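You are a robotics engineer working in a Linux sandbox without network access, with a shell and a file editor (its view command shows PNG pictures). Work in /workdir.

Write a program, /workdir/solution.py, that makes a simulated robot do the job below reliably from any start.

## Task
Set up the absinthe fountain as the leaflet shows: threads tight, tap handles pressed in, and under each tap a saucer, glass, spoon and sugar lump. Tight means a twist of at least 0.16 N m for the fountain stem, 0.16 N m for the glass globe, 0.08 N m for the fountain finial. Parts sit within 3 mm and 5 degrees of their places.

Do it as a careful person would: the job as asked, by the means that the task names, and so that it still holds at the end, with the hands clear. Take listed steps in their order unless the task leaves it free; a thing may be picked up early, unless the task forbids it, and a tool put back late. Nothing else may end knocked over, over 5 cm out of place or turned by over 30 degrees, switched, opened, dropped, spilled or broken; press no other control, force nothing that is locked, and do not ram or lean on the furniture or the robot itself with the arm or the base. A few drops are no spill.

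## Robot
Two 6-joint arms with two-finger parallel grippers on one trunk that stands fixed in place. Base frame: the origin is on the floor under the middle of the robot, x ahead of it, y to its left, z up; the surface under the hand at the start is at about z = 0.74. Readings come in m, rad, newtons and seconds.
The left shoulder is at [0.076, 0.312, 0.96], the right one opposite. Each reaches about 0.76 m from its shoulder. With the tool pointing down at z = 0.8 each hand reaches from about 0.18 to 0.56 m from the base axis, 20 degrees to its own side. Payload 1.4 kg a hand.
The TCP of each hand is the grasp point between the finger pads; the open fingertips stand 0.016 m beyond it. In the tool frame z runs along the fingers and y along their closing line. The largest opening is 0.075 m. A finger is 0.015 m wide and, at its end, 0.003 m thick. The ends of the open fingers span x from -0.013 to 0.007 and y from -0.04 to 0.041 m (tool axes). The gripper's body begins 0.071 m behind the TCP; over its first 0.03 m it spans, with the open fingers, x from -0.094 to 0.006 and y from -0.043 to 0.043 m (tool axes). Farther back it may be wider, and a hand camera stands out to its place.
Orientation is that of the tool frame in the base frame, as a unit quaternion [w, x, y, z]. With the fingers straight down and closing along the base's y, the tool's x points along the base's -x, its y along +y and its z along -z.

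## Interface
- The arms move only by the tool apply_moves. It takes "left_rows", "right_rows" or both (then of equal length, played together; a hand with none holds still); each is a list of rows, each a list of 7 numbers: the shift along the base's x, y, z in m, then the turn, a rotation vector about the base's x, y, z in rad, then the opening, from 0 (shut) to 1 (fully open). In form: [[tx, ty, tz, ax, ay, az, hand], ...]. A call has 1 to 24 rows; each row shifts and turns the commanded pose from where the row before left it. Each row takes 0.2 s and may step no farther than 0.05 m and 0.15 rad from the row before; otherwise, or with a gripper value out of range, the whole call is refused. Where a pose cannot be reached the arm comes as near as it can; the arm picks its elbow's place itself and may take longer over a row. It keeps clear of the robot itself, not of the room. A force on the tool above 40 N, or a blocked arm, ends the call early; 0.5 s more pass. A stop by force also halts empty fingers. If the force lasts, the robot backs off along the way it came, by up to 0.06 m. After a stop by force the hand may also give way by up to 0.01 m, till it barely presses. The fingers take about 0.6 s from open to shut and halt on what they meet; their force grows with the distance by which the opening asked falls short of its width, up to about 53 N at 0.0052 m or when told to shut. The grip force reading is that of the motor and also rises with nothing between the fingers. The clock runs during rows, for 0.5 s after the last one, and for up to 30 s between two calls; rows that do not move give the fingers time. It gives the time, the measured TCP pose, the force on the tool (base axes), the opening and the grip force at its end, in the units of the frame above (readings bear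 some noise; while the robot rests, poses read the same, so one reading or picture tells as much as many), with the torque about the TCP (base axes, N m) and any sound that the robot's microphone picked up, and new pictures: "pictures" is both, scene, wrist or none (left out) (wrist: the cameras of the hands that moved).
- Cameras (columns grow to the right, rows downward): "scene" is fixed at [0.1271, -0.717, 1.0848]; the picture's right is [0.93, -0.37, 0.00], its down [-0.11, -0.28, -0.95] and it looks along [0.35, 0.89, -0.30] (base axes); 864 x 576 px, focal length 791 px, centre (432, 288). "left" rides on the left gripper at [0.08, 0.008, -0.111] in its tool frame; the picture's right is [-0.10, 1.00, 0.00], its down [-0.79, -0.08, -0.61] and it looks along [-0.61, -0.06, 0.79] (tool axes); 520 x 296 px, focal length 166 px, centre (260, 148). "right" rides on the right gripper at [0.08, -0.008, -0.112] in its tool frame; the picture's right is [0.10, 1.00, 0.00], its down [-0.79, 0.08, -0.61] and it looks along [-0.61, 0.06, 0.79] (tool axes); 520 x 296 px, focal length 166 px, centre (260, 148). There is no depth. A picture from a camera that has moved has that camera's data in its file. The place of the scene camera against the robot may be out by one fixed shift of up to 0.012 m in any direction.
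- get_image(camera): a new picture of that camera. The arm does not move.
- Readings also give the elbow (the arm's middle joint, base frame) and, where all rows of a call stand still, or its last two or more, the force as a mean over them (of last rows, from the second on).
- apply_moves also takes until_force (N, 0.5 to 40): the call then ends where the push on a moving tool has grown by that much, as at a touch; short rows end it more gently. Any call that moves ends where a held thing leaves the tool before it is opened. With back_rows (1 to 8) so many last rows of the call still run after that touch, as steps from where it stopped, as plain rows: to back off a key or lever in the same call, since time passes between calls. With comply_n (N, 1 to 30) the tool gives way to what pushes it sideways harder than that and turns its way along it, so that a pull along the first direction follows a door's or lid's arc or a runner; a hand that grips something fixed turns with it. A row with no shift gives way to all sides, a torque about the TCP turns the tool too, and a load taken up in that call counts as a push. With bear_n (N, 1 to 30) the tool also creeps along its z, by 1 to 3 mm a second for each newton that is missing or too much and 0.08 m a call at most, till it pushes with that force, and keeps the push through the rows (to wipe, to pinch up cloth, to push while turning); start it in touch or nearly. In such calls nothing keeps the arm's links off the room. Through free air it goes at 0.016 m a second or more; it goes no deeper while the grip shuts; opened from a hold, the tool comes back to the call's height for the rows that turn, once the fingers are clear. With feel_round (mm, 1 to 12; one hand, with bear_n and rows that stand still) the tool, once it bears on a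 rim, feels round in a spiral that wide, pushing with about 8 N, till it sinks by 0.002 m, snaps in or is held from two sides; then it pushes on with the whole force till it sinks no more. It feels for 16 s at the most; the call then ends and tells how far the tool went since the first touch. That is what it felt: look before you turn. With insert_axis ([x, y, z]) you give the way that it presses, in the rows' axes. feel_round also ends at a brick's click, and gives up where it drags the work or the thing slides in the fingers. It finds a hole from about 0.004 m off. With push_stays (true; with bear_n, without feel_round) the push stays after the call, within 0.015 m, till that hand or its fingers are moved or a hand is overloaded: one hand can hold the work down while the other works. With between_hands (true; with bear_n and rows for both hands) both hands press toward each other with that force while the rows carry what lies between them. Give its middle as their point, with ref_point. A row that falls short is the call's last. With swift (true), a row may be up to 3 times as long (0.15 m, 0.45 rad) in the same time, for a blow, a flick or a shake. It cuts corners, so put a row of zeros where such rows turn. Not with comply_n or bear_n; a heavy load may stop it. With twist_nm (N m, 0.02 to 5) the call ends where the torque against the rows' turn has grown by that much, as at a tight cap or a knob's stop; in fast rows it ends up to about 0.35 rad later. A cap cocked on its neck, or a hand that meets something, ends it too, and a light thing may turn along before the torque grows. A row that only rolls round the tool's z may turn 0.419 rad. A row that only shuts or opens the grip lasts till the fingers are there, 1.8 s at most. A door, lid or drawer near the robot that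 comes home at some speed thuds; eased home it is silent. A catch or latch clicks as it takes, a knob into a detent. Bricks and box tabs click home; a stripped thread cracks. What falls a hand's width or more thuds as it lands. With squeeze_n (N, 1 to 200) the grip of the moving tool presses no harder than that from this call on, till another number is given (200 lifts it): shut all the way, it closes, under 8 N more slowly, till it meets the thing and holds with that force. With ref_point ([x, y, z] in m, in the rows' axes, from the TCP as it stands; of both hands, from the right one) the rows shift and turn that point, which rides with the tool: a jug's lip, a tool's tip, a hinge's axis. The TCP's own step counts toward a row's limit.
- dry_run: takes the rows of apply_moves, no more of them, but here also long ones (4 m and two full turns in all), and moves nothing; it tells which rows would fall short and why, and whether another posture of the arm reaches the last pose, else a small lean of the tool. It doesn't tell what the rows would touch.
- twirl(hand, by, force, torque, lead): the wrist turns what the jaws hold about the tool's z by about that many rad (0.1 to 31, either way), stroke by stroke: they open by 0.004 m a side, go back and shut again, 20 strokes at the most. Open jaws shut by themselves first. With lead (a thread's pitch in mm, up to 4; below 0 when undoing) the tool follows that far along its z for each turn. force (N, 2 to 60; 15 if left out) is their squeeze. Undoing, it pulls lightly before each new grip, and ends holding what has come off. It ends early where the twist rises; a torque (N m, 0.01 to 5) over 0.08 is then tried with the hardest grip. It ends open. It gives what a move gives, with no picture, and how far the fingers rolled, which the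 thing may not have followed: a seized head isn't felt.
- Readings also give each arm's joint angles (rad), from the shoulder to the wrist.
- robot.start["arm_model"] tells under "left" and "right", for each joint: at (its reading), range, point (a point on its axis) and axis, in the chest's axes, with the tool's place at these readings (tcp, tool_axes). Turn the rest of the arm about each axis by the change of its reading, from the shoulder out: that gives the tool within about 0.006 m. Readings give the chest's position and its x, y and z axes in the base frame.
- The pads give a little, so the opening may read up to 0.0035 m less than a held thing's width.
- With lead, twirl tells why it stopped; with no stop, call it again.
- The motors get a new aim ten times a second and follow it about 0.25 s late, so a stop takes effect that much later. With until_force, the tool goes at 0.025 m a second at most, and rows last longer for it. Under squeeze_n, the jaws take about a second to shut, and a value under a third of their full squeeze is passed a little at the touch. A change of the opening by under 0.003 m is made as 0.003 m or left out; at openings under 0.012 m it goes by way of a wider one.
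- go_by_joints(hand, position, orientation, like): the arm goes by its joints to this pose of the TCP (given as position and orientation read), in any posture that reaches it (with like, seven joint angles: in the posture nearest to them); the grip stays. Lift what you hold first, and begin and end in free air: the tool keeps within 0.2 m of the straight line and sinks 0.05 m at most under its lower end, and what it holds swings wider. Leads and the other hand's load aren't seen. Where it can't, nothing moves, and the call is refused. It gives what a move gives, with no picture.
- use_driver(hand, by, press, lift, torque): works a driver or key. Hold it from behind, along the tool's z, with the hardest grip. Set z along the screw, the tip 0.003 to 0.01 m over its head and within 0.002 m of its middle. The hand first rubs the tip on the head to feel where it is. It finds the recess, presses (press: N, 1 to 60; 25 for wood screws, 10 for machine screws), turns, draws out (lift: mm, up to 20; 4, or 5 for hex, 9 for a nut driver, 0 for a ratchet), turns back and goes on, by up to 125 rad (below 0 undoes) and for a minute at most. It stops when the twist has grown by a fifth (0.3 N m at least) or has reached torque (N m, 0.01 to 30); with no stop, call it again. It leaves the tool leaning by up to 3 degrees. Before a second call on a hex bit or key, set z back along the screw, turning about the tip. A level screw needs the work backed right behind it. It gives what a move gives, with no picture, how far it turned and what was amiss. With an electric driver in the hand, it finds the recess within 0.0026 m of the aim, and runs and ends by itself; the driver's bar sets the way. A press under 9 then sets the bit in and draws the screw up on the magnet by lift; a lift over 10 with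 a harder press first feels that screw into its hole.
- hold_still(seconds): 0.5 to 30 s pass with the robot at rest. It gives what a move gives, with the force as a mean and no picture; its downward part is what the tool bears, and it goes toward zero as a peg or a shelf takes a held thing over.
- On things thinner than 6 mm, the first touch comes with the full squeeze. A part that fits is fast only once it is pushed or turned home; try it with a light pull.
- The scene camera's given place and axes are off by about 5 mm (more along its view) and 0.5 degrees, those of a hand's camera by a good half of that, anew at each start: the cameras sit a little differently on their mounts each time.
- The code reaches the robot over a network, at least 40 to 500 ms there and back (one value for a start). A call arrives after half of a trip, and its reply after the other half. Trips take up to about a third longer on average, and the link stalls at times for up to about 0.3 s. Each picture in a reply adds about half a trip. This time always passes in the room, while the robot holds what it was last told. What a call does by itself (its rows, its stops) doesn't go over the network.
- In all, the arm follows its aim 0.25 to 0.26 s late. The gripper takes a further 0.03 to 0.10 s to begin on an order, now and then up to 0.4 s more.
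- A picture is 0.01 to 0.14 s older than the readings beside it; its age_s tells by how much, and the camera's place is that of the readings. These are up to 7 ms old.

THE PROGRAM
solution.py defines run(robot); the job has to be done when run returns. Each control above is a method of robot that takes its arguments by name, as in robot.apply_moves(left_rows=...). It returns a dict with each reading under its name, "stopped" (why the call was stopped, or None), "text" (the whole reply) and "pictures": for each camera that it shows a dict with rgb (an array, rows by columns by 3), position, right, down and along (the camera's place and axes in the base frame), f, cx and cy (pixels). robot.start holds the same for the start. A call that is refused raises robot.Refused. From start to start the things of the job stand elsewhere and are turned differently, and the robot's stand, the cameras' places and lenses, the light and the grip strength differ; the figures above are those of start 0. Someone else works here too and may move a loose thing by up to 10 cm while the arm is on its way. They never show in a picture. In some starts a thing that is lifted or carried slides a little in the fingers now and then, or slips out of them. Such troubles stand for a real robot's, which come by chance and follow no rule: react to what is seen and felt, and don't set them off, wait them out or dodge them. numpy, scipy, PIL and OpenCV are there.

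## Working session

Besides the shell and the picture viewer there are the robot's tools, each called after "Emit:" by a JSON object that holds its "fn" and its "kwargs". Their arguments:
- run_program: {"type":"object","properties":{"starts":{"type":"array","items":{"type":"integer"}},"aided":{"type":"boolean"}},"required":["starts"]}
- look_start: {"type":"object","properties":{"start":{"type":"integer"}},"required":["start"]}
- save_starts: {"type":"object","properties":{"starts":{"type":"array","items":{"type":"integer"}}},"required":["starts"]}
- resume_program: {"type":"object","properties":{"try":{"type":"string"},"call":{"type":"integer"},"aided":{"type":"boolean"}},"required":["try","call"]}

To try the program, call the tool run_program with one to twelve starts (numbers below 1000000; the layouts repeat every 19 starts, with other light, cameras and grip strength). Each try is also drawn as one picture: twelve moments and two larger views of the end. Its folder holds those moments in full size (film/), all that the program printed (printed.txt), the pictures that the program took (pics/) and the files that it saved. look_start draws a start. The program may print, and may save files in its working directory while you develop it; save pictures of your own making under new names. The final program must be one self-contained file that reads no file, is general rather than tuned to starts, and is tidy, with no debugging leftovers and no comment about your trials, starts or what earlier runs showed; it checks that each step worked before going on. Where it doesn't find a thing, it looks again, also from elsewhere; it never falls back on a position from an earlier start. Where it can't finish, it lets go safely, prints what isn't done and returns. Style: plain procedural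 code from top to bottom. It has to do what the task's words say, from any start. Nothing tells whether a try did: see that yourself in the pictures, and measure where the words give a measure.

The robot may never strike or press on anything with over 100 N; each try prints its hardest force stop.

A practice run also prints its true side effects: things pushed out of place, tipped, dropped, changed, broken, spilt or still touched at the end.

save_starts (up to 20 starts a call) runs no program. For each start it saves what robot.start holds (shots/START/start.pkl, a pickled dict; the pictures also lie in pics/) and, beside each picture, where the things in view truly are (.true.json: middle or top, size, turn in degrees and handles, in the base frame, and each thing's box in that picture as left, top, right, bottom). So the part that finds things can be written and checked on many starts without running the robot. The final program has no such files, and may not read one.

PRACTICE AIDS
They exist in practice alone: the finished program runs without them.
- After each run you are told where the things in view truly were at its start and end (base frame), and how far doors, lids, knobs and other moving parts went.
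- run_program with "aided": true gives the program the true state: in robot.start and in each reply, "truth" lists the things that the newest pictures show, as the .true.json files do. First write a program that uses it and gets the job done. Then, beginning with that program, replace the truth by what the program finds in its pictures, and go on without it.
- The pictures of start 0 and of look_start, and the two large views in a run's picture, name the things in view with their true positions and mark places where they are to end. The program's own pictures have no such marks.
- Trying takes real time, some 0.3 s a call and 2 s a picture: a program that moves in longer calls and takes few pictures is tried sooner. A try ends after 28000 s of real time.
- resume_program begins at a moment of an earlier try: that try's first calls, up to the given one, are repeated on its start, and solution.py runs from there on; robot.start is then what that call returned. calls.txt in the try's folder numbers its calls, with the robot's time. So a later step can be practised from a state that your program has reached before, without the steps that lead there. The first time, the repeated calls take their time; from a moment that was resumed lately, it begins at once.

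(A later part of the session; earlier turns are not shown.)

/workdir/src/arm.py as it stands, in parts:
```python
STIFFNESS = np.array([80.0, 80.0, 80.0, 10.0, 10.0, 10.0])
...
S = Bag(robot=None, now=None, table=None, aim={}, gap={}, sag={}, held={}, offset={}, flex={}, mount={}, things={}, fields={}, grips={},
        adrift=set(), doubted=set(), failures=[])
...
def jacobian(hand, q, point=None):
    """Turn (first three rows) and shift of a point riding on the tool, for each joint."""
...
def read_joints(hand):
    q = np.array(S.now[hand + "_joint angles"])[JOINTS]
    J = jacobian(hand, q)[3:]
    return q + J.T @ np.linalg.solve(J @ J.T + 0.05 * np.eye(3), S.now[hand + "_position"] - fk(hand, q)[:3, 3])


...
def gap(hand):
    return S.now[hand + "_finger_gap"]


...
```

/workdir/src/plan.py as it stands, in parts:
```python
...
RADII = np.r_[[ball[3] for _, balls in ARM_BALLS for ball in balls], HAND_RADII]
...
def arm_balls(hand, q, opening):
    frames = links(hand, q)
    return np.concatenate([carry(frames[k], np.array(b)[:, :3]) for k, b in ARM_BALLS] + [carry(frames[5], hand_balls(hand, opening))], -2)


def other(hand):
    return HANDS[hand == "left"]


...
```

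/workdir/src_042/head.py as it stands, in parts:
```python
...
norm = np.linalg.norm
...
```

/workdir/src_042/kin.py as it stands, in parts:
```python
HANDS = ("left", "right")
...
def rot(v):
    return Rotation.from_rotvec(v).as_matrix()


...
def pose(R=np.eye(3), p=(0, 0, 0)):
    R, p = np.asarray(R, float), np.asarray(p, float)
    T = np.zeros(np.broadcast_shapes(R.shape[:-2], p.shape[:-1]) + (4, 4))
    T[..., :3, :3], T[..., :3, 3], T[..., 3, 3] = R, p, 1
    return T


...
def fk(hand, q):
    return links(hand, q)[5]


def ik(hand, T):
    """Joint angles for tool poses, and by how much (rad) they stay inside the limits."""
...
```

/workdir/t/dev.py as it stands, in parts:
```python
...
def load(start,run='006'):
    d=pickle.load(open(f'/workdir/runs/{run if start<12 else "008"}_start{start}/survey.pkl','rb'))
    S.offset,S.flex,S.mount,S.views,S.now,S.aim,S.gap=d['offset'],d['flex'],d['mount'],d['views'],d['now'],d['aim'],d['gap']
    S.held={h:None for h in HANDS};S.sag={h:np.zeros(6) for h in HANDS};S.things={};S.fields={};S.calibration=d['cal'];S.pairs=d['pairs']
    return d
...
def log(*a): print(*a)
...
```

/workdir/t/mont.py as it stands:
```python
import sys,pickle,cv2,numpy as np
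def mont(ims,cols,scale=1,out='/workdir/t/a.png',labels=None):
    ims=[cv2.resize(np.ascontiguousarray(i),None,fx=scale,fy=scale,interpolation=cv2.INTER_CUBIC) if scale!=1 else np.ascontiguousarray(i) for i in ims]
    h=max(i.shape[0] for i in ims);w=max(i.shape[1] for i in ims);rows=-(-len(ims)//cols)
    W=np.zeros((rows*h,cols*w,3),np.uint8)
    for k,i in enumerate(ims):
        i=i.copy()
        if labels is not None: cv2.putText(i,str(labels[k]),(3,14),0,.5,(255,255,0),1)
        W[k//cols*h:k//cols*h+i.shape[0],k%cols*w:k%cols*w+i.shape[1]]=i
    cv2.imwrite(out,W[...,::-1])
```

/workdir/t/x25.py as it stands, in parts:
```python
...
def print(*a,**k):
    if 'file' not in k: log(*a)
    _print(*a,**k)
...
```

```bash
cd /workdir; cat t/h.py t/x25.py t/mk.py t/sum.py t/L.sh t/b12.py t/ed.py; ls runs | tail -20; df -h /workdir | tail -1
```

```text
import pickle,time,traceback
np.set_printoptions(precision=1,suppress=True,linewidth=220)
START=int(os.getcwd().split('start')[-1].split('_')[0]) if 'start' in os.getcwd() else 0
LOGF=open('log.txt','a');CALLS=[];COUNT=[0];KEPT=[]
def log(*a): print('%5.0f'%S.now['clock'],*a,file=LOGF,flush=True)
class Counted:
    def __init__(s,r): s.r=r;s.start=r.start;s.Refused=r.Refused
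    def __getattr__(s,n):
        def f(**k):
            out=getattr(s.r,n)(**k);COUNT[0]+=1;remember(out)
            CALLS.append((COUNT[0],n,k,{a:b for a,b in out.items() if a not in('pictures','arm_model','text')},{h:S.aim[h].copy() for h in HANDS}))
            extra=[l for l in out['text'].split('\n') if l and not l.startswith(('left_','right_','clock','chest','left joints allow','right joints allow','stops so far','head pan'))]
            if extra and n!='get_image': log('   #%d'%COUNT[0],n,' | '.join(extra)[:260])
            return out
        return f
def load_state(point):
    d=pickle.load(open(point,'rb'));things=d.pop('things');held=d.pop('held');COUNT[0]=d.pop('count');d.pop('last');S.__dict__.update(d);S.things={}
    for n,t in things.items(): add_thing(n,SURROUNDINGS if n=='room' else SHAPES[t['kind']],t['pose']).__dict__.update(t)
    for t in S.things.values(): t.parent=S.things.get(t.parent)
    S.held={h:S.things.get(n) for h,n in held.items()}
def restore(robot,point=None):
    begin(Counted(robot))
    if point:
        load_state(point);return
    d=pickle.load(open(f'/workdir/runs/{"006" if START<12 else "008"}_start{START}/survey.pkl','rb'))
    S.offset,S.flex,S.mount=d['offset'],d['flex'],d['mount'];S.things={}
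    S.table,P=pickle.load(open(f'/workdir/t/found{START}.pkl','rb'))
    for n,p in P.items(): add_thing(n,SHAPES[n.rstrip(' 12')],p)
    add_thing('room',SURROUNDINGS,S.table)
    pl=S.things['plinth']
    if pl.pose[1,0]>0: pl.pose=pl.pose@at(turn=(0,0,180))
def things_state():
    return {n:{k:(v.name if k=='parent' and v else v) for k,v in t.__dict__.items() if k not in('shape','onward')} for n,t in S.things.items() if n=='room' or t.kind in SHAPES}
def checkpoint(name):
    d={k:v for k,v in S.__dict__.items() if k not in('robot','now','views','fields','grips','things','held','pairs')}
    d['things']=things_state();d['held']={h:t and t.name for h,t in S.held.items()};d['count']=COUNT[0];d['last']=S.now if 'pictures' not in S.now else {k:v for k,v in S.now.items() if k!='pictures'}
    name+='_%d'%COUNT[0]*os.path.exists(f'cp_{name}.pkl');pickle.dump(d,open(f'cp_{name}.pkl','wb'));log('checkpoint',name,'call',COUNT[0],'cpu %.0f'%time.process_time())
SHOTS=[]
def shot(v,items,X,r,label='',skip=()):
    z=unit(X-v.pose[:3,3]);x=unit(np.cross(z,EZ));T=pose(np.stack([x,np.cross(z,x),z],1),X);xs=np.linspace(-r,r,320);ys=xs[30:290];eye=v.pose[:3,3]
    u=np.float32(project(v,carry(T,np.stack([*np.meshgrid(xs,ys),np.zeros((len(ys),len(xs)))],-1)))[0]);im=cv2.remap(v.rgb,u[...,0],u[...,1],cv2.INTER_CUBIC)
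    for form,place in items:
        e=edges_in(v,form,place,screens_before(v,carry(place,form.centre),form.size,skip),most=150);d=e.points-eye;L=carry(inv(T),eye+d*(((X-eye)@z)/(d@z))[:,None])
        for a,b,_ in L: cv2.circle(im,(int((a-xs[0])/(xs[1]-xs[0])*16),int((b-ys[0])/(xs[1]-xs[0])*16)),11,(0,255,0),-1,cv2.LINE_AA,4)
    os.makedirs('ov',exist_ok=True);cv2.putText(im,'%d %s'%(len(SHOTS),label),(3,14),0,.45,(255,255,0),1);cv2.imwrite('ov/%03d.jpg'%len(SHOTS),im[...,::-1]);SHOTS.append(label)
def note(what,thing,r,views):
    k=len(SHOTS);os.makedirs('fits',exist_ok=True)
    for v,f in list(zip(views,r.frames))[-2 if what in('align','inspect') else -1:]: shot(v,[(r.form,f@r.place)],carry(f@r.place,r.form.centre),r.form.size*1.15+.006,what+' '+thing.name,r.skip)
    for v in views:
        if not hasattr(v,'saved'): v.saved=len(KEPT);KEPT.append(1);pickle.dump({a:(cv2.imencode('.png',b)[1] if a in('rgb','mask') else b) for a,b in v.__dict__.items()},open('fits/v%03d.pkl'%v.saved,'wb'))
    pickle.dump(dict(what=what,name=thing.name,start=r.start,place=r.place,prior=r.prior,hand=r.hand,views=[v.saved for v in views],things=things_state(),table=S.table),open('fits/f%03d.pkl'%k,'wb'))
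    log('  [%d]'%k,what,thing.name,dpose(r.start,r.place),'sup',(r.each*100).astype(int),r.counts.astype(int))
def dpose(A,B):
    return ('d%s r%s'%((B[:3,3]-A[:3,3])*1000,np.degrees(rotvec(B[:3,:3]@A[:3,:3].T)))).replace('  ',' ').replace('[ ','[')
def felt(hand):
    return 'F%s M%s gap %.1f grip %.0f'%(np.array(S.now.get(hand+'_mean force',S.now[hand+'_force'])),S.now[hand+'_moment'],gap(hand)*1000,S.now[hand+'_grip_force'])
def told(m):
    p=lambda w:np.degrees(np.arcsin(-(w.place@m.grip.frame)[2,2]))
    return '%s c%.1f at %s w%.0f/%.0f p%.0f/%.0f to %s'%(m.hand,m.cost,m.grip.contact*1000,m.grip.width*1000,m.grip.opening*1000,p(m.start),p(m.end),m.end.place[:3,3]*1000)
whole=run;WATCH=[]
def watch():
    r=S.robot.get_image(camera='scene');p=dict(r['pictures']['scene']);p['rgb']=cv2.imencode('.jpg',np.asarray(p['rgb'],np.uint8),[cv2.IMWRITE_JPEG_QUALITY,95])[1];os.makedirs('watch',exist_ok=True)
    pickle.dump(dict(picture=p,truth=r.get('truth'),clock=S.now['clock'],q={h:joints(h) for h in HANDS},gaps={h:gap(h) for h in HANDS},table=S.table,things={n:{k:v for k,v in t.items() if k not in('planned','grip')} for n,t in things_state().items()}),open('watch/%03d.pkl'%len(WATCH),'wb'));WATCH.append(1)
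def run(robot):
    try: main(robot)
    except Exception: log(traceback.format_exc());print(traceback.format_exc()[-150:])
    log('end cpu %.0f'%time.process_time());pickle.dump(CALLS,open('calls.pkl','wb'))
def truth_now():
    S.now=r=S.robot.apply_moves(left_rows=[[0,0,0,0,0,0,min(1,S.gap['left']/MAX_GAP)]],right_rows=[[0,0,0,0,0,0,min(1,S.gap['right']/MAX_GAP)]],pictures='both');return r.get('truth',[])
def tr(*names):
    r=S.robot.apply_moves(left_rows=[[0,0,0,0,0,0,S.gap['left']/MAX_GAP]],pictures='scene');S.now=r
    return ' '.join('%s %s %s/%s'%(t['name'].split()[-1],np.rint(np.array(t['centre'])*1000).astype(int),t.get('yaw'),t.get('tilt')) for t in r.get('truth',[]) if t['name'].split()[-1] in names)
_relocate=relocate;LOST=[0,8]
def relocate(thing):
    LOST[0]+=1
    if time.process_time()>1000 or LOST[0]>LOST[1]: raise RuntimeError('cpu')
    _relocate(thing)
TRUE={}
def remember(out):
    for t in out.get('truth') or []:
        k=t['name'].split()[-1];L=TRUE.setdefault(k,[]);c=np.array(t['centre'])
        L[:]=[u for u in L if k in('saucer','glass','spoon','lump','handle') and norm(np.array(u['centre'])-c)>.011]+[t]
def true_of(thing):
    L=TRUE.get({'sugar':'lump','crowned lid':'lid'}.get(thing.kind,thing.kind),[])
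    if not L or 'plinth' not in TRUE: return None,None
    shift=np.array(TRUE['plinth'][0]['centre'])-middle(S.things['plinth']);t=min(L,key=lambda t:norm(np.array(t['centre'])-shift-middle(thing)));c=np.array(t['centre'][:2])
    if thing.kind=='spoon': y=rad(t['yaw']);u=np.array([np.cos(y),np.sin(y)]);c=c+.0319*u*np.sign(u[0])
    return c,t
_check_seat=check_seat
def check_seat(thing,*a):
    parent=thing.parent
    try: return _check_seat(thing,*a)
    finally:
        c,t=true_of(thing);p,_=true_of(parent)
        if c is not None and p is not None:
            o,pl=true_of(S.things['plinth']);y=rad(pl['yaw']);ax=np.array([np.cos(y),np.sin(y)]);ax*=-np.sign(ax[1]);n=thing.name[-1]
            nom=o+ax*({'handle':.086}.get(thing.kind,.118))*{'1':1,'2':-1}.get(n,0)
            log('  TRUE',thing.name,'par',(c-(nom if thing.kind in('saucer','handle') else p))*1000,'nom',(c-nom)*1000,'z %.0f yaw %.0f tilt %s'%((t['centre'][2]-pl['centre'][2])*1000,(t.get('yaw',0)-pl['yaw']+45)%90-45,t.get('tilt')))
_survey=survey
def survey():
    V=_survey();log('survey done cpu %.0f'%time.process_time())
    pickle.dump([{a:(cv2.imencode('.png',b)[1] if a in('rgb','mask') else b) for a,b in v.__dict__.items()} for v in V],open('views.pkl','wb'));return V
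_stock=take_stock
def take_stock(V): _stock(V);checkpoint('stock')
_print=print
def print(*a,**k):
    if 'file' not in k: log(*a)
    _print(*a,**k)
def main(robot):
    if START==38:
        import cProfile;p=cProfile.Profile();p.runcall(whole,Counted(robot));p.dump_stats('prof.out')
    else: whole(Counted(robot))
    checkpoint('end')
import sys
parts=["import os\nos.environ['OPENBLAS_NUM_THREADS']='1'\n"]+[open(f'/workdir/src/{m}.py').read().strip('\n') for m in open('/workdir/src/ORDER').read().split()]
parts+=[open('/workdir/t/'+f).read() for f in sys.argv[1:]]
open('/workdir/solution.py','w').write('\n\n\n'.join(parts)+'\n')
import sys,re,glob
for d in sorted(glob.glob(f'/workdir/runs/{sys.argv[1]}*'),key=lambda s:int(s.split('start')[1])):
    out=[];L=open(d+'/log.txt').read().split('\n')
    for l in L:
        m=re.match(r'\s*(\d+) +(.*)',l)
        if not m:
            if 'Error' in l: out.append(l[:60])
            continue
        t,x=m.groups()
        if x.startswith('====='):
            w=x.split()
            if w[1]=='tighten': out.append('T')
            elif w[1]=='aside': out.append('aside')
            else: out.append((w[1][:3]+(w[2] if w[2] in '12' else ''))+('' if w[-1]=='final' else '>'))
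        elif x.startswith(('TROUBLE','REVIEW')): out.append('{%s %s%s}'%(t,'R:'*x.startswith('R'),re.sub(r'\bthe ','',x.split(' ',1)[1])[:34]))
        elif 'found' in x and x[0]=='[': out.append('f'+x.split()[2][1:])
        elif x.startswith('#') and re.search('thud|crack|blocked|force|left the tool',x): out.append('<%s %s>'%(t,re.search('thud|crack|blocked|force|left the tool',x).group()))
        elif x.startswith(('Stopped','The fountain','end cpu')): out.append('|'+t+' '+x)
    s=' '.join(out)
    for _ in range(3): s=re.sub(r'(\{\d+ ([^}]*)\}\**) \{\d+ \2\}',r'\1*',s)
    s=re.sub(r'(<\d+ left the tool> ?)+','<left> ',s)
    print(d.split('/')[-1],s)
#!/bin/bash
# L.sh run t0 t1 [width]
awk -v a=$2 -v b=$3 '$1>=a && $1<=b' /workdir/runs/$1/log.txt | grep -v "checkpoint\|stroke" | sed 's/  */ /g; s/\[ /[/g' | cut -c1-${4:-150}
exec(open('/workdir/t/dev.py').read())
np.set_printoptions(precision=2,suppress=True,linewidth=220)
run,h,a,b=sys.argv[1],sys.argv[2],int(sys.argv[3]),int(sys.argv[4]);C=pickle.load(open(f'runs/{run}/calls.pkl','rb'))
for c in C:
    o=c[3]
    if c[1]=='apply_moves' and a<=c[0]<=b and h+'_rows' in c[2]:
        T=c[4][h];qa0=ik(h,T)[0]
        for r in c[2][h+'_rows']: T=pose(rot(r[3:6])@T[:3,:3],T[:3,3]+r[:3])
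        q=np.array(o[h+'_joint angles']);print(c[0],'%.0f'%o['clock'],len(c[2][h+'_rows']),'q',q,'aim',ik(h,T)[0],'lag',((np.array(o[h+'_position'])-T[:3,3])*1000).round(),'el',o[h+'_elbow'],'F',o[h+'_force'])
def sub(p,*pairs):
    p='/workdir/src/'+p+'.py' if '/' not in p else p
    s=open(p).read()
    for a,b in pairs:
        assert s.count(a)==1,(p,a,s.count(a))
        s=s.replace(a,b)
    open(p,'w').write(s)
def func(p,name,text):
    import re
    p='/workdir/src/'+p+'.py';s=open(p).read()
    m=re.search(r'^def %s\(.*?(?=^\S|\Z)'%name,s,re.S|re.M);assert m,name
    s=s[:m.start()]+(text.strip('\n')+'\n\n\n' if text else '')+s[m.end():]
    open(p,'w').write(s.rstrip('\n')+'\n')
042_start33
042_start34
042_start35
042_start36
042_start37
042_start48
042_start49
042_start50
043_start28
043_start38
043_start39
043_start40
043_start42
043_start51
043_start52
043_start53
043_start54
043_start55
043_start68
043_start69
/dev/vda        252G  9.6G   72G  12% /
```

```bash
cd /workdir; cp -r src src_043; python3 t/sum.py 043; grep -n "fell short\|short" runs/043_start52/log.txt | head -5; python3 t/b12.py 043_start52 left 1378 1392 | cut -c1-230
```

```text
043_start28 ste> ste T bar was glo T han1> han1 han2> han2 <left> {1364 handle 2 slipped out of fingers} f.58 han2> han2 gua {1656 guard sits off its place} gua {1778 guard sits off its place} gua {1810 guard could not be reached} fin> {1866 finial is not where it was} f.69 fin> fin T lid sau1 sau2 {2707 glass 2 has been moved} f.58 sau2 {2766 saucer 2 was not between fingers} f.66 sau2 gla1 gla2 spo1 spo2 <left> {3269 spoon 2 slipped out of fingers} f.51 spo2 sug1 sug2> sug2 |3861 The fountain is set up. |3861 end cpu 211
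043_start38 ste> ste T bar was glo <835 blocked> T <left> han1 han2> han2 gua {1524 guard sits off its place} {1524 no grip is within reach}** gua {1575 guard could not be reached} {1606 guard sits off its place} {1606 no grip is within reach}**** |1606 Stopped: no grip is within reach. |1641 end cpu 165
043_start39 ste> ste T bar was glo {898 globe did not go in} T <left> han1 han2> han2 gua {1619 guard sits off its place} gua {1649 guard could not be reached} {1684 guard sits off its place} gua {1790 guard sits off its place} {1790 no grip is within reach} gua {1830 guard could not be reached} {1869 guard sits off its place} {1869 no grip is within reach}*** |1869 Stopped: no grip is within reach. |1904 end cpu 141
043_start40 ste> aside {222 stem moved in fingers} aside {247 stem is not where it was} f.71 ste T bar was glo T han1> han1 han2> han2 gua fin T lid sau1 sau2 gla1 gla2 spo1 spo2 sug1 {3174 sugar 1 could not be reached} <3183 blocked> {3187 left arm was held up: stopped in r} {3188 left arm was held up: fell short}*****     if time.process_time()>1000 or LOST[0]>LOST[1]: raise Ru RuntimeError: cpu RuntimeError: cpu |3193 end cpu 153
043_start42 gla2> ste> {215 stem is not where it was} f.69 ste> ste T bar was glo> aside {877 globe is not where it was} f.20 f.38 glo {945 globe is not where it was} f.35 glo T han1 {1449 handle 1 sits off its place} han1 {1559 handle 1 did not go in} {1635 plinth is not where it was put} f.60 {1728 handle 1 sits off its place} han1 {1772 handle 1 moved in fingers} {1822 handle 1 did not snap in}* aside han1 {1910 handle 1 was not between fingers} f.47 han1 {1976 plinth is not where it was} f.78 aside <left> {2033 handle 1 slipped out of fingers} f.53 han1> han1 {2205 plinth is not where it was put} |2205 Stopped: the plinth is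 not where it was put. |2215 end cpu 205
043_start51 ste> {227 stem is not where it was} f.79 ste T bar was glo T <left> han1 {1370 plinth is not where it was put} f.67 {1475 handle 1 sits off its place} han1 {1550 handle 1 did not snap in}** aside han1 {1675 handle 1 was not between fingers} f.23 han1> {1729 handle 1 lies otherwise than was t} han1> {1751 there is no spot to put handle 1 d}*** |1751 Stopped: there is no spot to put the handle 1 down. aside |1796 end cpu 135
043_start52 ste> {209 stem moved in fingers} ste <left> {250 stem slipped out of fingers} f.76 ste <left> {304 stem slipped out of fingers} f.77 ste {428 stem did not go in} T bar was {921 washer could not be reached} f.05 was glo> <left> {1052 globe slipped out of fingers} f.48 glo> glo {1154 globe was not between fingers} f.47 glo> aside glo {1358 globe did not go in} T han1 han2> han2 gua fin {2175 left arm was held up: fell short} T lid {2693 lid could not be reached} f.69 lid {2757 lid could not be reached} f.71 lid {2820 lid could not be reached} f.67 lid {2906 lid could not be reached}     if time.process_time()>1000 or LOST[0]>LOST[1]: raise Ru RuntimeError: cpu RuntimeError: cpu |2910 end cpu 167
043_start53 ste {214 stem moved in fingers} T bar was glo {748 globe is not where it was} f.44 glo T han1> han1 han2> han2 {1477 handle 2 sits off its place} han2 gua> gua fin T lid sau1 sau2 gla1 gla2 {2766 glass 2 sits off its place} gla2 {2872 glass 2 sits off its place} gla2 {2962 glass 2 sits off its place} gla2 spo1 spo2 sug1 sug2 |3655 The fountain is set up. |3655 end cpu 190
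043_start54 ste {262 stem did not catch its thread} {282 stem met something over its seat} {347 stem did not catch its thread} aside ste {370 stem is not where it was} f.94 ste T bar was glo T <left> han1 han2> han2 gua aside gua fin> {1773 a pose is out of right arm's reach} fin T lid sau1 sau2 gla1 gla2 {2875 glass 2 sits off its place} gla2 spo1 spo2 sug1 sug2 |3644 The fountain is set up. |3644 end cpu 302
043_start55 ste T bar was glo {816 globe did not go in}* T han1 han2> han2 gua fin T lid sau1 sau2 gla1 gla2 {2580 glass 2 sits off its place} gla2 spo1 spo2 sug1 sug2 |3236 The fountain is set up. |3236 end cpu 166
043_start68 ste> ste {306 stem met something over its seat} {329 stem moved in fingers} T bar was glo> aside {904 globe moved in fingers}** aside {967 globe moved in fingers} aside {990 globe is not where it was} f.24 glo {1028 globe lies otherwise than was thou} glo {1075 globe moved in fingers} T han1 {1551 plinth is not where it was put} f.67 {1658 handle 1 sits off its place} han1 {1738 handle 1 did not snap in}* {1823 a pose is out of right arm's reach} aside han1 {1899 plinth is not where it was} f.60 aside han1 {2066 handle 1 was not between fingers} f.61 han1 {2122 handle 1 was not between fingers} f.56 gua> fin> han1 <2278 thud> {2287 handle 1 slipped out of fingers} f.60 han1> han1 {2511 handle 1 sits off its place} han1 han2> han2 {2743 plinth is not where it was put} f.69 {2858 handle 2 sits off its place} han2 {2961 handle 2 sits off its place} han2 {2977 handle 2 lies otherwise than was t} han2 {3102 handle 2 did not go in} {3183 plinth is not where it was put} f.64 {3279 handle 2 sits off its place} han2 {3393 plinth is not where it was put}     if time.process_time()>1000 or LOST[0]>LOST[1]: raise Ru RuntimeError: cpu RuntimeError: cpu |3393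 end cpu 265
043_start69 ste> ste {240 stem moved in fingers} T bar was glo {771 globe lies otherwise than was thou} glo T han1 han2> han2 gua fin T lid sau1 sau2 gla1 gla2 spo1 spo2 {2624 spoon 2 sits off its place} spo2 sug1 {2763 sugar 1 moved in fingers} aside sug1 sug2 |3137 The fountain is set up. |3137 end cpu 176
130:  916    #560 apply_moves left hand out of reach, approached as far as the arm can: row 5 (row 5: the arm would meet the robot's body; short by 0.003 m and 0.0 rad)
329: 2170    #1381 apply_moves left hand out of reach, approached as far as the arm can: row 12 (row 12: the arm would meet the other arm; short by 0.023 m and 0.052 rad)
330: 2174    #1382 apply_moves right hand out of reach, approached as far as the arm can: row 3 (row 3: the arm would meet the other arm; short by 0.003 m and 0.0 rad)
331: 2175 TROUBLE the left arm was held up: fell short
1380 2170 23 q [ 0.66 -0.21  0.    1.4   0.46  1.32 -1.07] aim [ 0.65 -0.21  1.41  0.46  1.3  -1.07] lag [ 0. -1.  2.] el [0.0329, 0.3209, 1.218] F [1.1, 0.0, 2.6]
1381 2174 23 q [ 1.09 -0.03  0.    1.81 -0.02  1.29 -1.25] aim [ 0.88  0.41  2.38 -0.46  1.12 -1.21] lag [-16. -94. 353.] el [0.0661, 0.288, 1.2242] F [-0.8, 2.8, 0.3]
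1383 2179 17 q [ 0.34 -0.1   0.    1.52  0.62  1.34 -0.79] aim [ 0.36 -0.12  1.5   0.6   1.37 -0.79] lag [  1.   1. -20.] el [0.0541, 0.3018, 1.2228] F [-0.1, -0.5, 0.0]
1384 2183 17 q [-0.69 -0.05  0.    1.73  1.11  1.48 -0.08] aim [-0.66 -0.07  1.67  1.17  1.55 -0.07] lag [  2.   1. -22.] el [0.0651, 0.3039, 1.224] F [2.7, 2.2, 1.1]
1386 2189 17 q [ 0.61 -0.33  0.    1.58  0.83  1.7  -0.28] aim [ 0.66 -0.32  1.53  0.84  1.78 -0.3 ] lag [  2.   3. -19.] el [0.0059, 0.3371, 1.2101] F [1.6, -2.4, 3.4]
1387 2193 17 q [ 0.99  0.35  0.    2.52 -0.91  1.61 -0.37] aim [ 1.03  0.3   2.53 -0.91  1.68 -0.39] lag [  2.   3. -20.] el [0.1198, 0.2071, 1.2079] F [0.5, 0.6, 1.3]
1388 2194 1 q [ 0.99  0.35  0.    2.52 -0.91  1.61 -0.37] aim [ 1.03  0.3   2.53 -0.91  1.68 -0.39] lag [  2.   3. -20.] el [0.1198, 0.2071, 1.2079] F [0.8, 0.5, 1.0]
```

```bash
cd /workdir; cat t/dev.py | head -80; cat src/sight.py
```

```text
import os
os.environ['OPENBLAS_NUM_THREADS']='1'
import sys,pickle,time,glob,json
sys.path.insert(0,'/workdir/t')
for _m in open('/workdir/src/ORDER').read().split():
    exec(compile(open(f'/workdir/src/{_m}.py').read(),f'/workdir/src/{_m}.py','exec'))
from mont import mont
np.set_printoptions(precision=3,suppress=True,linewidth=200)
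def reset():
    for h in HANDS: S.offset[h]=np.zeros(6);S.flex[h]=USUAL_FLEX.copy();S.mount[h]=nominal_mount(h);S.held[h]=None
def truth(start):
    out={}
    for c in ['scene','left','right']:
        for t in json.load(open(f'/workdir/shots/{start%19}/pics/000_{c}.true.json'))['things']:
            out[(t['name'],tuple(t['centre']))]=t
    return list(out.values())
def load(start,run='006'):
    d=pickle.load(open(f'/workdir/runs/{run if start<12 else "008"}_start{start}/survey.pkl','rb'))
    S.offset,S.flex,S.mount,S.views,S.now,S.aim,S.gap=d['offset'],d['flex'],d['mount'],d['views'],d['now'],d['aim'],d['gap']
    S.held={h:None for h in HANDS};S.sag={h:np.zeros(6) for h in HANDS};S.things={};S.fields={};S.calibration=d['cal'];S.pairs=d['pairs']
    return d
def cloud():
    P=S.pairs;V=S.views
    first=np.cumsum([0]+[len(v.spots) for v in V[:30]]);spots=np.concatenate([v.spots for v in V[:30]]);T=np.array([v.pose for v in V])
    a=np.einsum('nij,nj->ni',T[P[:,0],:3,:3],spots[first[P[:,0]]+P[:,1]]);b=np.einsum('nij,nj->ni',T[P[:,2],:3,:3],spots[first[P[:,2]]+P[:,3]])
    ca,cb=T[P[:,0],:3,3],T[P[:,2],:3,3];n=np.cross(a,b);nn=(n*n).sum(1)
    ta=(np.cross(cb-ca,b)*n).sum(1)/nn;tb=(np.cross(cb-ca,a)*n).sum(1)/nn
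    ok=(nn>0.3**2)&(ta>0.05)&(tb>0.05)&(ta<.6)&(tb<.6)
    return ((ca+a*ta[:,None]+cb+b*tb[:,None])/2)[ok]
def rectify(v,T,xs,ys):
    G=np.stack([*np.meshgrid(xs,ys),np.zeros((len(ys),len(xs)))],-1)
    u,d=project(v,G@T[:3,:3].T+T[:3,3]);u=np.float32(u);u[d<.02]=-99
    return cv2.remap(v.rgb,u[...,0],u[...,1],cv2.INTER_CUBIC),cv2.remap(1-hand_mask(v),u[...,0],u[...,1],cv2.INTER_NEAREST)>0,d
def ortho(views,T,xs,ys):
    A=[]
    for v in views:
        im,ok,d=rectify(v,T,xs,ys);A.append(np.where((ok&(d<.5))[...,None],np.float32(im),np.nan))
    import warnings;warnings.simplefilter('ignore')
    return np.uint8(np.nan_to_num(np.nanmedian(A,0)))
def grid(im,xs,ys,step,every=1):
    im=np.ascontiguousarray(im);ov=im.copy()
    for ax,vals in enumerate((xs,ys)):
        for k in range(int(np.ceil(min(vals)/step)),int(np.floor(max(vals)/step))+1):
            p=int(round((k*step-vals[0])/(vals[1]-vals[0])))
            cv2.line(ov,*([(p,0),(p,9999)] if ax==0 else [(0,p),(9999,p)]),(0,255,255) if k%every==0 else (0,140,140),1)
            if k%every==0: cv2.putText(im,'%g'%round(k*step*1000),(p+2,10) if ax==0 else (0,p-2),0,.38,(255,255,0),1);cv2.putText(ov,'%g'%round(k*step*1000),(p+2,10) if ax==0 else (0,p-2),0,.38,(255,255,0),1)
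    return cv2.addWeighted(im,.7,ov,.3,0)
def close():
    load(0);return pickle.load(open('/workdir/runs/007_start0/close.pkl','rb'))
def facing(v,X,up=EZ):
    z=unit(X-v.pose[:3,3]);x=unit(np.cross(z,up));return pose(np.stack([x,np.cross(z,x),z],1),X)
def upgrade(V):
    for v in V:
        if hasattr(v,'tools'): v.mask=hand_mask(v);continue
        P=v.pose.copy();T=v.tool.copy();q=v.q.copy()
        v.time=1.0;v.gaps={v.hand:v.gap,other(v.hand):.075};v.facing=rest_joints(other(v.hand))-S.offset[other(v.hand)];v.facing_torque=np.zeros(6)
        place_view(v);v.pose,v.tool,v.q=P,T,q;v.tools[v.hand]=T;prepare(v)
    return V
def overlay(v,items,X,r,size=380,aspect=.76,up=EZ,skip=()):
    T=facing(v,X,up);xs=np.linspace(-r,r,size);k=int(size*(1-aspect)/2);ys=xs[k:size-k];im=rectify(v,T,xs,ys)[0];eye=v.pose[:3,3]
    for form,place in items:
        e=edges_in(v,form,place,screens_before(v,carry(place,form.centre),form.size,skip),most=600);d=e.points-eye;P=eye+d*(((X-eye)@T[:3,2])/(d@T[:3,2]))[:,None];L=carry(inv(T),P)
        for (x,y,_),o in zip(L,e.outline): cv2.circle(im,(int((x-xs[0])/(xs[1]-xs[0])*16),int((y-ys[0])/(xs[1]-xs[0])*16)),12,(0,255,0) if o else (255,0,255),-1,cv2.LINE_AA,4)
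    return im
def found(s):
    load(s);upgrade(S.views);S.table,P=pickle.load(open(f'/workdir/t/found{s}.pkl','rb'))
    for n,p in P.items(): add_thing(n,SHAPES[n.rstrip(' 12')],p)
    add_thing('room',SURROUNDINGS,S.table)
def topview(scale=450,extra=()):
    im=np.full((int(.75*scale),int(1.45*scale),3),30,np.uint8);px=lambda P:np.int32(np.c_[(.98-P[:,1])*scale,(.88-P[:,0])*scale])
    cv2.fillConvexPoly(im,cv2.convexHull(px(carry(S.table,TABLE.corners))),(70,75,85))
    for h in HANDS:
        for r in (.5,.6,.7): cv2.circle(im,tuple(px(np.array([[.06,.3*SIDE[h]]]))[0]),int(r*scale),(0,110,0) if h=='left' else (110,0,0),1)
    col={GOLD:(230,180,0),STEEL:(170,190,200),GLASS:(90,200,230),WHITE:(235,235,235),WOOD:(150,100,60),RED:(255,0,0),BLUE:(0,0,255),BLACK:(0,0,0),GREY:(120,120,120)}
    A=[(carry(t.pose,t.shape.skin),t.shape.paints) for t in S.things.values() if t.kind in SHAPES]+[(P,np.full(len(P),RED)) for P in extra]
    P=np.concatenate([a for a,_ in A]);M=np.concatenate([m for _,m in A]);o=np.argsort(P[:,2])
    for (u,v),m in zip(px(P[o]),M[o]): cv2.circle(im,(int(u),int(v)),0,col[m],-1)
    return im
def state(run,cp):
    d=pickle.load(open(f'/workdir/runs/{run}/cp_{cp}.pkl','rb'));things=d.pop('things');held=d.pop('held');S.__dict__.update(d);S.things={}
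THIRDS = np.full(3, 1 / 3, np.float32)
SWELLING = (1.2, 0.45)


def ramp(x, low, high):
    return np.clip((x - low) / (high - low), 0, 1)


def lookup(image, pixels):
    pixels = np.float32(pixels)
    return cv2.remap(image, pixels[..., 0], pixels[..., 1], cv2.INTER_LINEAR, borderMode=cv2.BORDER_REPLICATE)


def tints(view, rgb):
    """Warmth and yellow-green of colours, whatever their brightness and the camera's cast."""
    red, green, blue = (rgb[..., k] * view.balance[k] for k in range(3))
    total = red + green + blue + 30
    return (red - blue) / total, (green - (red + blue) / 2) / total, total / 3 - 10


def likeness(view, rgb, material):
    """How well colours suit a material, from 0 to 1."""
    warm, green, light = tints(view, rgb)
    if material == GOLD:
        return np.maximum(ramp(warm, 0.08, 0.2) * ramp(green, -0.002, 0.025), ramp(light, 190, 220) * ramp(green, 0.008, 0.025))
    if material == WOOD:
        return ramp(warm, 0.07, 0.14) * ramp(green, 0.025, 0.005) * ramp(green, -0.1, -0.06)
    if material == RED:
        return ramp(green, -0.06, -0.12) * ramp(warm, 0.08, 0.18)
    if material == BLUE:
        return ramp(warm, -0.08, -0.18)
    if material == BLACK:
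        return ramp(light, 0.8 * view.level, 0.5 * view.level)
    return ramp(light, 1.2 * view.level, 1.8 * view.level) * ramp(np.abs(warm), 0.14, 0.08)


def prepare(view):
    """Measures a picture's colour cast, the brightness of its greys and its grain."""
    rgb = np.float32(view.rgb[::3, ::3]).reshape(-1, 3)
    light = rgb.mean(1)
    grey = rgb[(np.ptp(rgb, axis=1) < 0.35 * light) & (light > 25) & (light < 235)]
    ratio = np.median(grey / grey.mean(1, keepdims=True), 0) if len(grey) > 100 else np.ones(3)
    view.mask, view.balance = hand_mask(view), np.float32(1 / ratio)
    view.level = float(np.clip(np.percentile(light, 45), 45, 110))
    view.grain = float(np.median(np.abs(np.diff(np.float32(view.rgb[::4, :, 1]), 2, axis=1)))) / 1.65 + 0.5


def place_in(view, thing):
    return thing.pose if thing.hand is None else view.tools[thing.hand] @ thing.in_hand


def behind_hand(view, points):
    return lookup(view.mask, project(view, np.atleast_2d(points))[0][None])[0] > 0


def screens_before(view, centre, size, skip=()):
    """The pieces of the hands and the known things that may hide something round a point."""
    way = view.pose[:3, 3] - centre
    items = [(t.shape, place_in(view, t), 0.0006) for t in S.things.values() if t.name not in skip and t.since <= view.time and not t.absent]
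    items += [(form, view.tools[hand] @ place, -0.0008) for hand in HANDS for form, place in hand_parts(view.gaps[hand])]
    screens = [screen for item in items for screen in opaque(*item)]
    frames, boxes = np.array([frame for _, frame, _ in screens]), np.array([piece.box for piece, _, _ in screens])
    share = np.linspace(0, 0.95, 20)[:, None]
    line = carry(inv(frames), centre + share * way)
    away = norm(np.maximum(np.maximum(boxes[:, :1] - line, line - boxes[:, 1:]), 0), axis=-1)
    return [screen for screen, near in zip(screens, (away < (1 - share.T) * size + norm(way) / 40).any(1)) if near]


def behind_arm(view, points):
    balls, rays = view.arm[:, :3] - view.pose[:3, 3], points - view.pose[:3, 3]
    along, length = balls @ rays.T, rays ** 2 @ np.ones(3)
    nearest = np.clip(along / length, 0, 1)
    return (nearest * (nearest * length - 2 * along) < (view.arm[:, 3] ** 2 - balls ** 2 @ np.ones(3))[:, None]).any(0)


def in_picture(view, pixels, depth, border=3):
    return (depth > 0.02) & (np.abs(pixels[..., 0] - view.centre[0]) < view.centre[0] - border) & (
        np.abs(pixels[..., 1] - view.centre[1]) < view.centre[1] - border)


def edges_in(view, form, place, screens=(), most=200):
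    """The edges of a shape that a picture should show."""
    points, normals, materials, outline = contour(form, place, view.pose[:3, 3])
    pixels, depth = project(view, points)
    kept = np.nonzero(in_picture(view, pixels, depth))[0]
    spacing = 1.6
    kept = kept[thinned(pixels[kept], spacing)]
    if len(kept) > 1.5 * most:
        kept = kept[thinned(pixels[kept], spacing * len(kept) / most / 1.2)]
    kept = kept[~blocked(opaque(form, place) + list(screens), points[kept], view.pose[:3, 3]) & ~behind_arm(view, points[kept])]
    across = unit((normals[kept] @ view.pose[:3, :3])[:, :2])
    return Bag(points=points[kept], normals=normals[kept], pixels=pixels[kept], depth=depth[kept], across=across,
               materials=materials[kept], outline=outline[kept])


def edge_profiles(view, edges, reach):
    """How strongly the picture shows each edge at offsets across it, in half pixels from -reach to reach."""
    offsets = np.arange(-2 * reach - 3, 2 * reach + 4) / 2
    line = edges.pixels[:, None] + offsets[:, None] * edges.across[:, None]
    along = edges.across[:, None, ::-1] * (0.9, -0.9)
    image = view.rgb
    left, middle, right = (np.float32(lookup(image, line + k * along)) for k in (-1, 0, 1))
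    colours = (left + middle + right) / 3
    step = colours[:, 4:-2] - colours[:, 2:-4]
    change = np.sqrt(np.maximum(3 * step ** 2 @ THIRDS - 2 * (step @ THIRDS) ** 2, 0))
    sideways = np.sqrt((right - left)[:, 3:-3] ** 2 @ THIRDS) / 1.8
    floor = view.grain + 0.045 * (colours[:, 3:-3] @ THIRDS + 20)
    strength = change ** 2 / (change ** 2 + floor ** 2 + 2 * sideways ** 2)
    cue = np.full(strength.shape, 0.3)
    for material in (GOLD, WOOD, RED, BLUE, WHITE):
        rows = (edges.materials == material) & edges.outline
        if rows.any():
            like = likeness(view, colours[rows], material)
            cue[rows] = np.clip(like[:, :-6] - like[:, 6:], 0.3 if material == WHITE else -0.4, 1)
    return strength * (0.45 + 0.55 * cue), change


def glass_profiles(edges, rows, strength, scale):
    """Glass shows as a band of many edges that stops at its outline; tells how clearly it stops at each offset, along a stretch of outline."""
    spread, inward, outward = np.hypot(0.002 * scale * np.array([0.7, 0.3, 1.8]), (0.8, 0, 2))
    smooth = ndimage.gaussian_filter1d(strength[rows], spread, mode="nearest")
    inner, outer = (ndimage.shift(smooth, (0, shift), order=1, mode="nearest") for shift in (inward, -outward))
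    points, across = edges.points[rows], edges.across[rows]
    near = np.exp(-0.5 * (norm(points - points[:, None], axis=2) / 0.015) ** 2) * np.maximum(across @ across.T, 0) ** 4
    return 3.6 * np.maximum(near @ (inner - 1.2 * outer) / (near.sum(1, keepdims=True) + 1), 0)


def peaks_of(strength, change):
    """Keeps the strengths only where the change is at its steepest, and tells the offsets of those places."""
    before, here, after = change[:, :-2], change[:, 1:-1], change[:, 2:]
    shift = np.clip((after - before) / np.maximum(2 * (2 * here - before - after), 1e-6), -0.5, 0.5)
    offsets = (np.arange(here.shape[1]) - (here.shape[1] - 1) / 2 + shift) / 2
    return strength[:, 1:-1] * ((here >= before) & (here > after)) * np.sqrt(np.sqrt(here / (here.max(1, keepdims=True) + 1e-6))), offsets


def edge_slopes(view, edges, place):
    """Pixels that each edge moves across itself for a turn about, and a shift along, the shape's own axes."""
    R = view.pose[:3, :3]
    pull = np.c_[edges.across, -((edges.pixels - view.centre) / view.f * edges.across).sum(1)] @ R.T * (view.f / edges.depth)[:, None]
    return np.c_[np.cross(edges.points - place[:3, 3], pull) @ place[:3, :3], pull @ place[:3, :3]]


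def guess(form, place, spread, skip=(), hand=None):
    """A shape's supposed place, in the base frame or a hand's tool frame; spread is its covariance in the shape's own axes."""
    return Bag(form=form, start=place, place=place, prior=np.linalg.inv(spread), skip=skip, hand=hand)


def edge_misses(view, form, place, screens, width, flaws=np.zeros(4)):
    """How far each edge lies from the likeliest edge of the picture near it, with its weight, and how well the picture bears it out.

    The picture's flaws, in pixels, are a shift and a swelling of glass and of other outlines.
    """
    edges = edges_in(view, form, place, screens)
    if len(edges.points) < 8:
        return None
    scale = view.f / np.median(edges.depth)
    sigma = np.hypot(width * scale, 0.7)
    glassy = edges.materials == GLASS
    slopes = np.c_[edge_slopes(view, edges, place), edges.across, glassy, edges.outline & ~glassy]
    edges.pixels = edges.pixels + flaws[:2] + (slopes[:, -2:] @ flaws[2:])[:, None] * edges.across
    strength, change = edge_profiles(view, edges, int(min(2.2 * sigma + 2, 24) + 0.004 * scale * glassy.any()))
    if glassy.any():
        strength[glassy] = change[glassy] = glass_profiles(edges, glassy, strength, scale)
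    strength, offsets = peaks_of(strength, change)
    weights = strength * np.exp(-0.5 * (offsets / sigma) ** 2)
    best = np.arange(len(weights)), weights.argmax(1)
    trust = np.where(glassy, 0.6 / max(3, glassy.sum() / 25), 1 / max(3, (~glassy).sum() / 25))
    weight = trust * weights[best] ** 2 / (weights.sum(1) + 0.05) / (0.3 + 0.15 * sigma + 0.0002 * scale) ** 2
    support = np.average((strength * np.exp(-0.5 * (offsets / np.hypot(0.8, 0.0005 * scale)) ** 2)).max(1), weights=1 - 0.7 * glassy)
    return Bag(slopes=slopes, miss=offsets[best], weight=weight, support=support, scale=scale)


def fit(guesses, views, ranges=(0.004, 0.002, 0.001, 0.0005, 0.0003), shake=0.0006):
    """Fits the places of shapes to the edges in pictures, together with each picture's flaws; shake is how far (m) a picture may be shifted."""
    size, holders = 6 * len(guesses), [item.hand for item in guesses]
    flaws = np.zeros((len(views), 2 + 2 * len(guesses)))
    for item in guesses:
        item.frames = [np.eye(4) if item.hand is None else view.tools[item.hand] for view in views]
        item.screens = [screens_before(view, carry(frame @ item.start, item.form.centre), item.form.size + 0.01, item.skip)
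                        for view, frame in zip(views, item.frames)]
    for width in ranges:
        H, g, answers = linalg.block_diag(*[item.prior for item in guesses]), [], []
        for item in guesses:
            moved = inv(item.start) @ item.place
            g = np.r_[g, -item.prior @ np.r_[rotvec(moved[:3, :3]), moved[:3, 3]]]
            item.each, item.counts = np.zeros((2, len(views)))
        for v, view in enumerate(views):
            rows, shaky = np.zeros((0, size + flaws.shape[1] + 1)), 0.15
            for k, item in enumerate(guesses):
                own = np.r_[0, 1, 2 * k + 2, 2 * k + 3]
                seen = edge_misses(view, item.form, item.frames[v] @ item.place, item.screens[v], width, flaws[v, own])
                if seen:
                    new = np.zeros((len(seen.miss), rows.shape[1]))
                    new[:, np.r_[6 * k:6 * k + 6, size + own, -1]] = np.c_[seen.slopes, seen.miss] * np.sqrt(seen.weight)[:, None]
                    rows, item.each[v], item.counts[v] = np.r_[rows, new], seen.support, len(seen.miss)
                    shaky = shaky if view.hand in holders else np.hypot(0.3, shake * seen.scale)
            A, prior = rows.T @ rows, np.r_[shaky, shaky, np.tile(SWELLING, len(guesses))] ** -2
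            answers.append(np.linalg.solve(A[size:-1, size:-1] + np.diag(prior), np.c_[A[size:-1, :size], A[size:-1, -1] - prior * flaws[v]]))
            H, g = H + A[:size, :size] - A[:size, size:-1] @ answers[-1][:, :-1], g + A[:size, -1] - A[:size, size:-1] @ answers[-1][:, -1]
        steps = np.linalg.solve(H, g)
        flaws += np.reshape([answer @ np.r_[-steps, 1] for answer in answers], flaws.shape)
        for item, step in zip(guesses, steps.reshape(-1, 6)):
            item.place = item.place @ pose(rot(step[:3]), step[3:])
    for k, item in enumerate(guesses):
        weights = np.sqrt(np.minimum(item.counts, 100))
        item.spread, item.support = np.linalg.inv(H)[6 * k:6 * k + 6, 6 * k:6 * k + 6], float(item.each @ weights / (weights.sum() + 1e-9))
        item.times, item.flaws = np.array([view.time for view in views]), flaws
    return guesses[0]


def doubt(place, shift, lift, tilt, turn, up=EZ):
    """A covariance in a shape's own axes, from spreads (m, rad) across and about the upright."""
    axis = place[:3, :3].T @ up
    along = np.outer(axis, axis)
    result = np.zeros((6, 6))
    result[:3, :3] = turn ** 2 * along + tilt ** 2 * (np.eye(3) - along)
    result[3:, 3:] = lift ** 2 * along + shift ** 2 * (np.eye(3) - along)
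    return result
```

```bash
cd /workdir; cat > t/b13.py <<'E'
exec(open('/workdir/t/dev.py').read())
np.set_printoptions(precision=1,suppress=True,linewidth=220)
for run in sorted(glob.glob('runs/043_*')):
    C=pickle.load(open(f'{run}/calls.pkl','rb'));R=[]
    for c in C:
        o=c[3]
        if c[1]!='apply_moves' or o['stopped']: continue
        for h in HANDS:
            if h+'_rows' not in c[2]: continue
            T=c[4][h]
            for r in c[2][h+'_rows']: T=pose(rot(r[3:6])@T[:3,:3],T[:3,3]+r[:3])
            S.now=o;q=read_joints(h);a=ik(h,T)[0]
            w=np.r_[o[h+'_moment'],o[h+'_force']]
            est=q-jacobian(h,q).T@w/STIFFNESS
            R.append((c[0],h=='left',norm((fk(h,est)-T)[:3,3])*1000,np.abs(est-a)[:3].max()*1000,np.abs(est-a)[3:].max()*1000))
    R=np.array(R);print(run[-7:],len(R),*[np.percentile(R[:,k],[50,90,99,100]) for k in (2,3,4)],[(int(r[0]),int(r[3])) for r in R if r[3]>30][:8])
E
python3 t/b13.py
```

```text
start28 1822 [ 7.3 19.8 40.3 61.8] [ 8.7 18.4 34.1 66.6] [ 22.5  62.3 132.2 184.7] [(61, 34), (76, 37), (103, 50), (104, 46), (105, 54), (108, 33), (392, 38), (878, 42)]
start38 837 [ 8.4 19.7 34.4 52.8] [ 11.8  25.1  47.  116.5] [ 28.4  67.2 126.9 186.6] [(77, 34), (95, 33), (140, 46), (141, 45), (453, 40), (457, 42), (458, 33), (688, 38)]
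start39 929 [ 8.3 21.5 40.7 54.9] [ 8.2 16.5 32.9 69.4] [ 25.8  68.6 140.  180.1] [(110, 39), (111, 32), (779, 30), (781, 37), (782, 45), (788, 31), (793, 31), (795, 32)]
start40 1547 [  6.8  19.3  41.9 230.1] [   8.2   16.8   52.1 1640.1] [ 23.1  62.7 148.  599.9] [(8, 31), (11, 37), (58, 31), (145, 48), (146, 40), (169, 36), (440, 78), (441, 64)]
start42 1118 [ 7.3 20.1 42.7 58.6] [ 7.8 16.4 31.  95.8] [ 23.2  63.  151.4 197. ] [(135, 39), (220, 31), (431, 45), (1005, 48), (1006, 48), (1014, 32), (1087, 31), (1106, 95)]
start51 813 [ 7.4 19.4 42.7 56.6] [ 9.1 17.3 34.1 51.4] [ 22.9  65.  132.5 180.9] [(108, 34), (447, 38), (448, 51), (454, 41), (458, 39), (459, 38), (773, 31), (794, 34)]
start52 1537 [  8.1  22.1  45.8 361.9] [  9.4  22.   89.  566.8] [ 23.3  72.5 154.7 432.6] [(11, 30), (150, 30), (531, 38), (535, 35), (619, 30), (718, 36), (776, 33), (906, 38)]
start53 1764 [ 6.9 19.3 38.8 60. ] [ 7.2 14.7 25.7 44.2] [ 21.   59.1 126.4 187.5] [(95, 30), (672, 32), (703, 31), (1258, 42), (1323, 30), (1508, 44), (1509, 41), (1530, 41)]
start54 1641 [ 7.8 19.5 40.3 52.6] [10.2 21.2 39.4 62.3] [ 22.6  61.7 123.7 169.1] [(718, 46), (719, 35), (740, 31), (914, 35), (915, 44), (921, 37), (923, 43), (924, 56)]
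start55 1770 [ 7.6 19.9 41.9 68.2] [ 9.  18.1 31.9 59.5] [ 22.3  62.9 135.3 192.2] [(8, 36), (61, 33), (99, 43), (676, 31), (677, 32), (700, 33), (832, 42), (833, 37)]
start68 1520 [ 8.1 22.5 48.  64.7] [  8.4  18.3  37.2 114.1] [ 24.8  72.2 154.9 203.6] [(702, 31), (755, 32), (813, 35), (823, 31), (859, 45), (860, 37), (901, 58), (903, 35)]
start69 1630 [ 7.2 21.  41.1 55.5] [ 8.3 17.3 35.9 68.5] [ 23.1  64.1 127.2 180.5] [(11, 31), (76, 48), (77, 35), (711, 49), (712, 40), (728, 32), (763, 38), (776, 32)]
```

```bash
cd /workdir; cat > t/b14.py <<'E'
exec(open('/workdir/t/dev.py').read())
import re
np.set_printoptions(precision=2,suppress=True,linewidth=220)
for f in sorted(glob.glob('runs/0[2-9]*/log.txt')):
    hits=[(int(m.group(1)),m.group(2),m.group(3),m.group(4)) for m in re.finditer(r'#(\d+) apply_moves (left|right) hand out of reach.*?would meet the ([a-z\' ]+); short by ([\d.]+)',open(f).read())]
    if not hits or not os.path.exists(f.replace('log.txt','calls.pkl')): continue
    C={c[0]:c for c in pickle.load(open(f.replace('log.txt','calls.pkl'),'rb'))}
    for n,h,what,by in hits[:3]:
        if n not in C: continue
        o=S.now=C[n][3];q=read_joints(h);B=arm_balls(h,q,o[h+'_finger_gap']);O=arm_balls(other(h),read_joints(other(h)),o[other(h)+'_finger_gap'])
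        D=norm(B[:,None]-O,axis=2)-RADII[:,None]-RADII;i,j=np.unravel_index(D.argmin(),D.shape)
        print(f[5:-8],n,h,what,by,'q',q,'arms %.0f'%(D.min()*1000),i,j,'elbow',np.array(o[h+'_elbow']),'tcp',np.array(o[h+'_position']),'cam',B[-1],'wr',B[8])
E
python3 t/b14.py
```

```text
039_start19 1848 left robot's body 0.005 q [ 1.09  0.68  2.51 -0.99  2.76  1.01] arms 63 112 123 elbow [0.15 0.13 1.16] tcp [0.35 0.05 0.8 ] cam [ 0.22 -0.    0.74] wr [0.17 0.09 0.92]
039_start22 2038 left robot's body 0.008 q [ 1.34  1.24  0.88  0.9   2.11 -1.78] arms 76 8 0 elbow [0.12 0.04 1.04] tcp [ 0.3  -0.2   0.78] cam [ 0.31 -0.21  0.93] wr [ 0.17 -0.2   0.97]
039_start22 2039 left robot's body 0.011 q [ 1.34  1.24  0.88  0.9   2.11 -1.78] arms 76 8 0 elbow [0.12 0.04 1.04] tcp [ 0.3  -0.2   0.78] cam [ 0.31 -0.21  0.93] wr [ 0.17 -0.2   0.97]
039_start22 2040 left robot's body 0.01 q [ 1.34  1.24  0.88  0.9   2.11 -1.78] arms 76 8 0 elbow [0.12 0.04 1.04] tcp [ 0.3  -0.2   0.78] cam [ 0.31 -0.21  0.93] wr [ 0.17 -0.2   0.97]
039_start26 504 left robot's body 0.003 q [-0.56  0.26  2.48  0.17  1.55 -0.02] arms 536 3 3 elbow [0.13 0.35 1.22] tcp [0.28 0.43 0.77] cam [0.17 0.38 0.87] wr [0.26 0.43 1.01]
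039_start26 505 left robot's body 0.005 q [-0.56  0.26  2.48  0.17  1.55 -0.02] arms 536 3 3 elbow [0.13 0.35 1.22] tcp [0.28 0.43 0.77] cam [0.17 0.38 0.87] wr [0.26 0.43 1.01]
039_start26 506 left robot's body 0.005 q [-0.56  0.26  2.48  0.17  1.55 -0.02] arms 536 3 3 elbow [0.13 0.35 1.22] tcp [0.28 0.43 0.77] cam [0.17 0.38 0.87] wr [0.26 0.43 1.01]
039_start32 583 left robot's body 0.006 q [ 1.36  1.45  0.69 -0.28  2.65 -0.83] arms 57 10 0 elbow [0.12 0.02 0.99] tcp [ 0.35 -0.28  0.85] cam [ 0.25 -0.17  0.83] wr [ 0.17 -0.21  0.91]
039_start32 589 left other arm 0.008 q [ 1.42  1.64  0.28 -0.15  2.28 -0.78] arms 24 10 0 elbow [0.1  0.02 0.94] tcp [ 0.3  -0.38  0.85] cam [ 0.25 -0.24  0.82] wr [ 0.14 -0.23  0.92]
042_start37 386 left robot's body 0.005 q [-0.47  0.03  2.71  0.12  1.76  0.57] arms 499 3 3 elbow [0.08 0.31 1.22] tcp [0.24 0.4  0.78] cam [0.18 0.3  0.87] wr [0.22 0.38 1.02]
043_start40 1774 left robot's body 0.009 q [ 1.33  1.35  0.5   1.17  1.95 -1.73] arms 59 8 0 elbow [0.13 0.03 1.02] tcp [ 0.29 -0.22  0.8 ] cam [ 0.33 -0.22  0.95] wr [ 0.18 -0.21  1.01]
043_start52 560 left robot's body 0.003 q [-0.59  0.08  2.67  0.06  1.69  0.44] arms 509 3 3 elbow [0.09 0.32 1.22] tcp [0.25 0.43 0.78] cam [0.18 0.33 0.86] wr [0.22 0.4  1.02]
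043_start52 1381 left other arm 0.023 q [ 1.09 -0.03  1.82 -0.02  1.29 -1.25] arms 33 67 3 elbow [0.07 0.29 1.22] tcp [ 0.29 -0.15  1.17] cam [ 0.35 -0.01  1.17] wr [0.18 0.07 1.23]
043_start52 1382 right other arm 0.003 q [0.25 0.98 1.47 0.99 0.73 1.19] arms 32 3 68 elbow [ 0.29 -0.24  1.11] tcp [ 0.39 -0.06  0.81] cam [ 0.4  -0.1   0.96] wr [ 0.49 -0.19  0.96]
```

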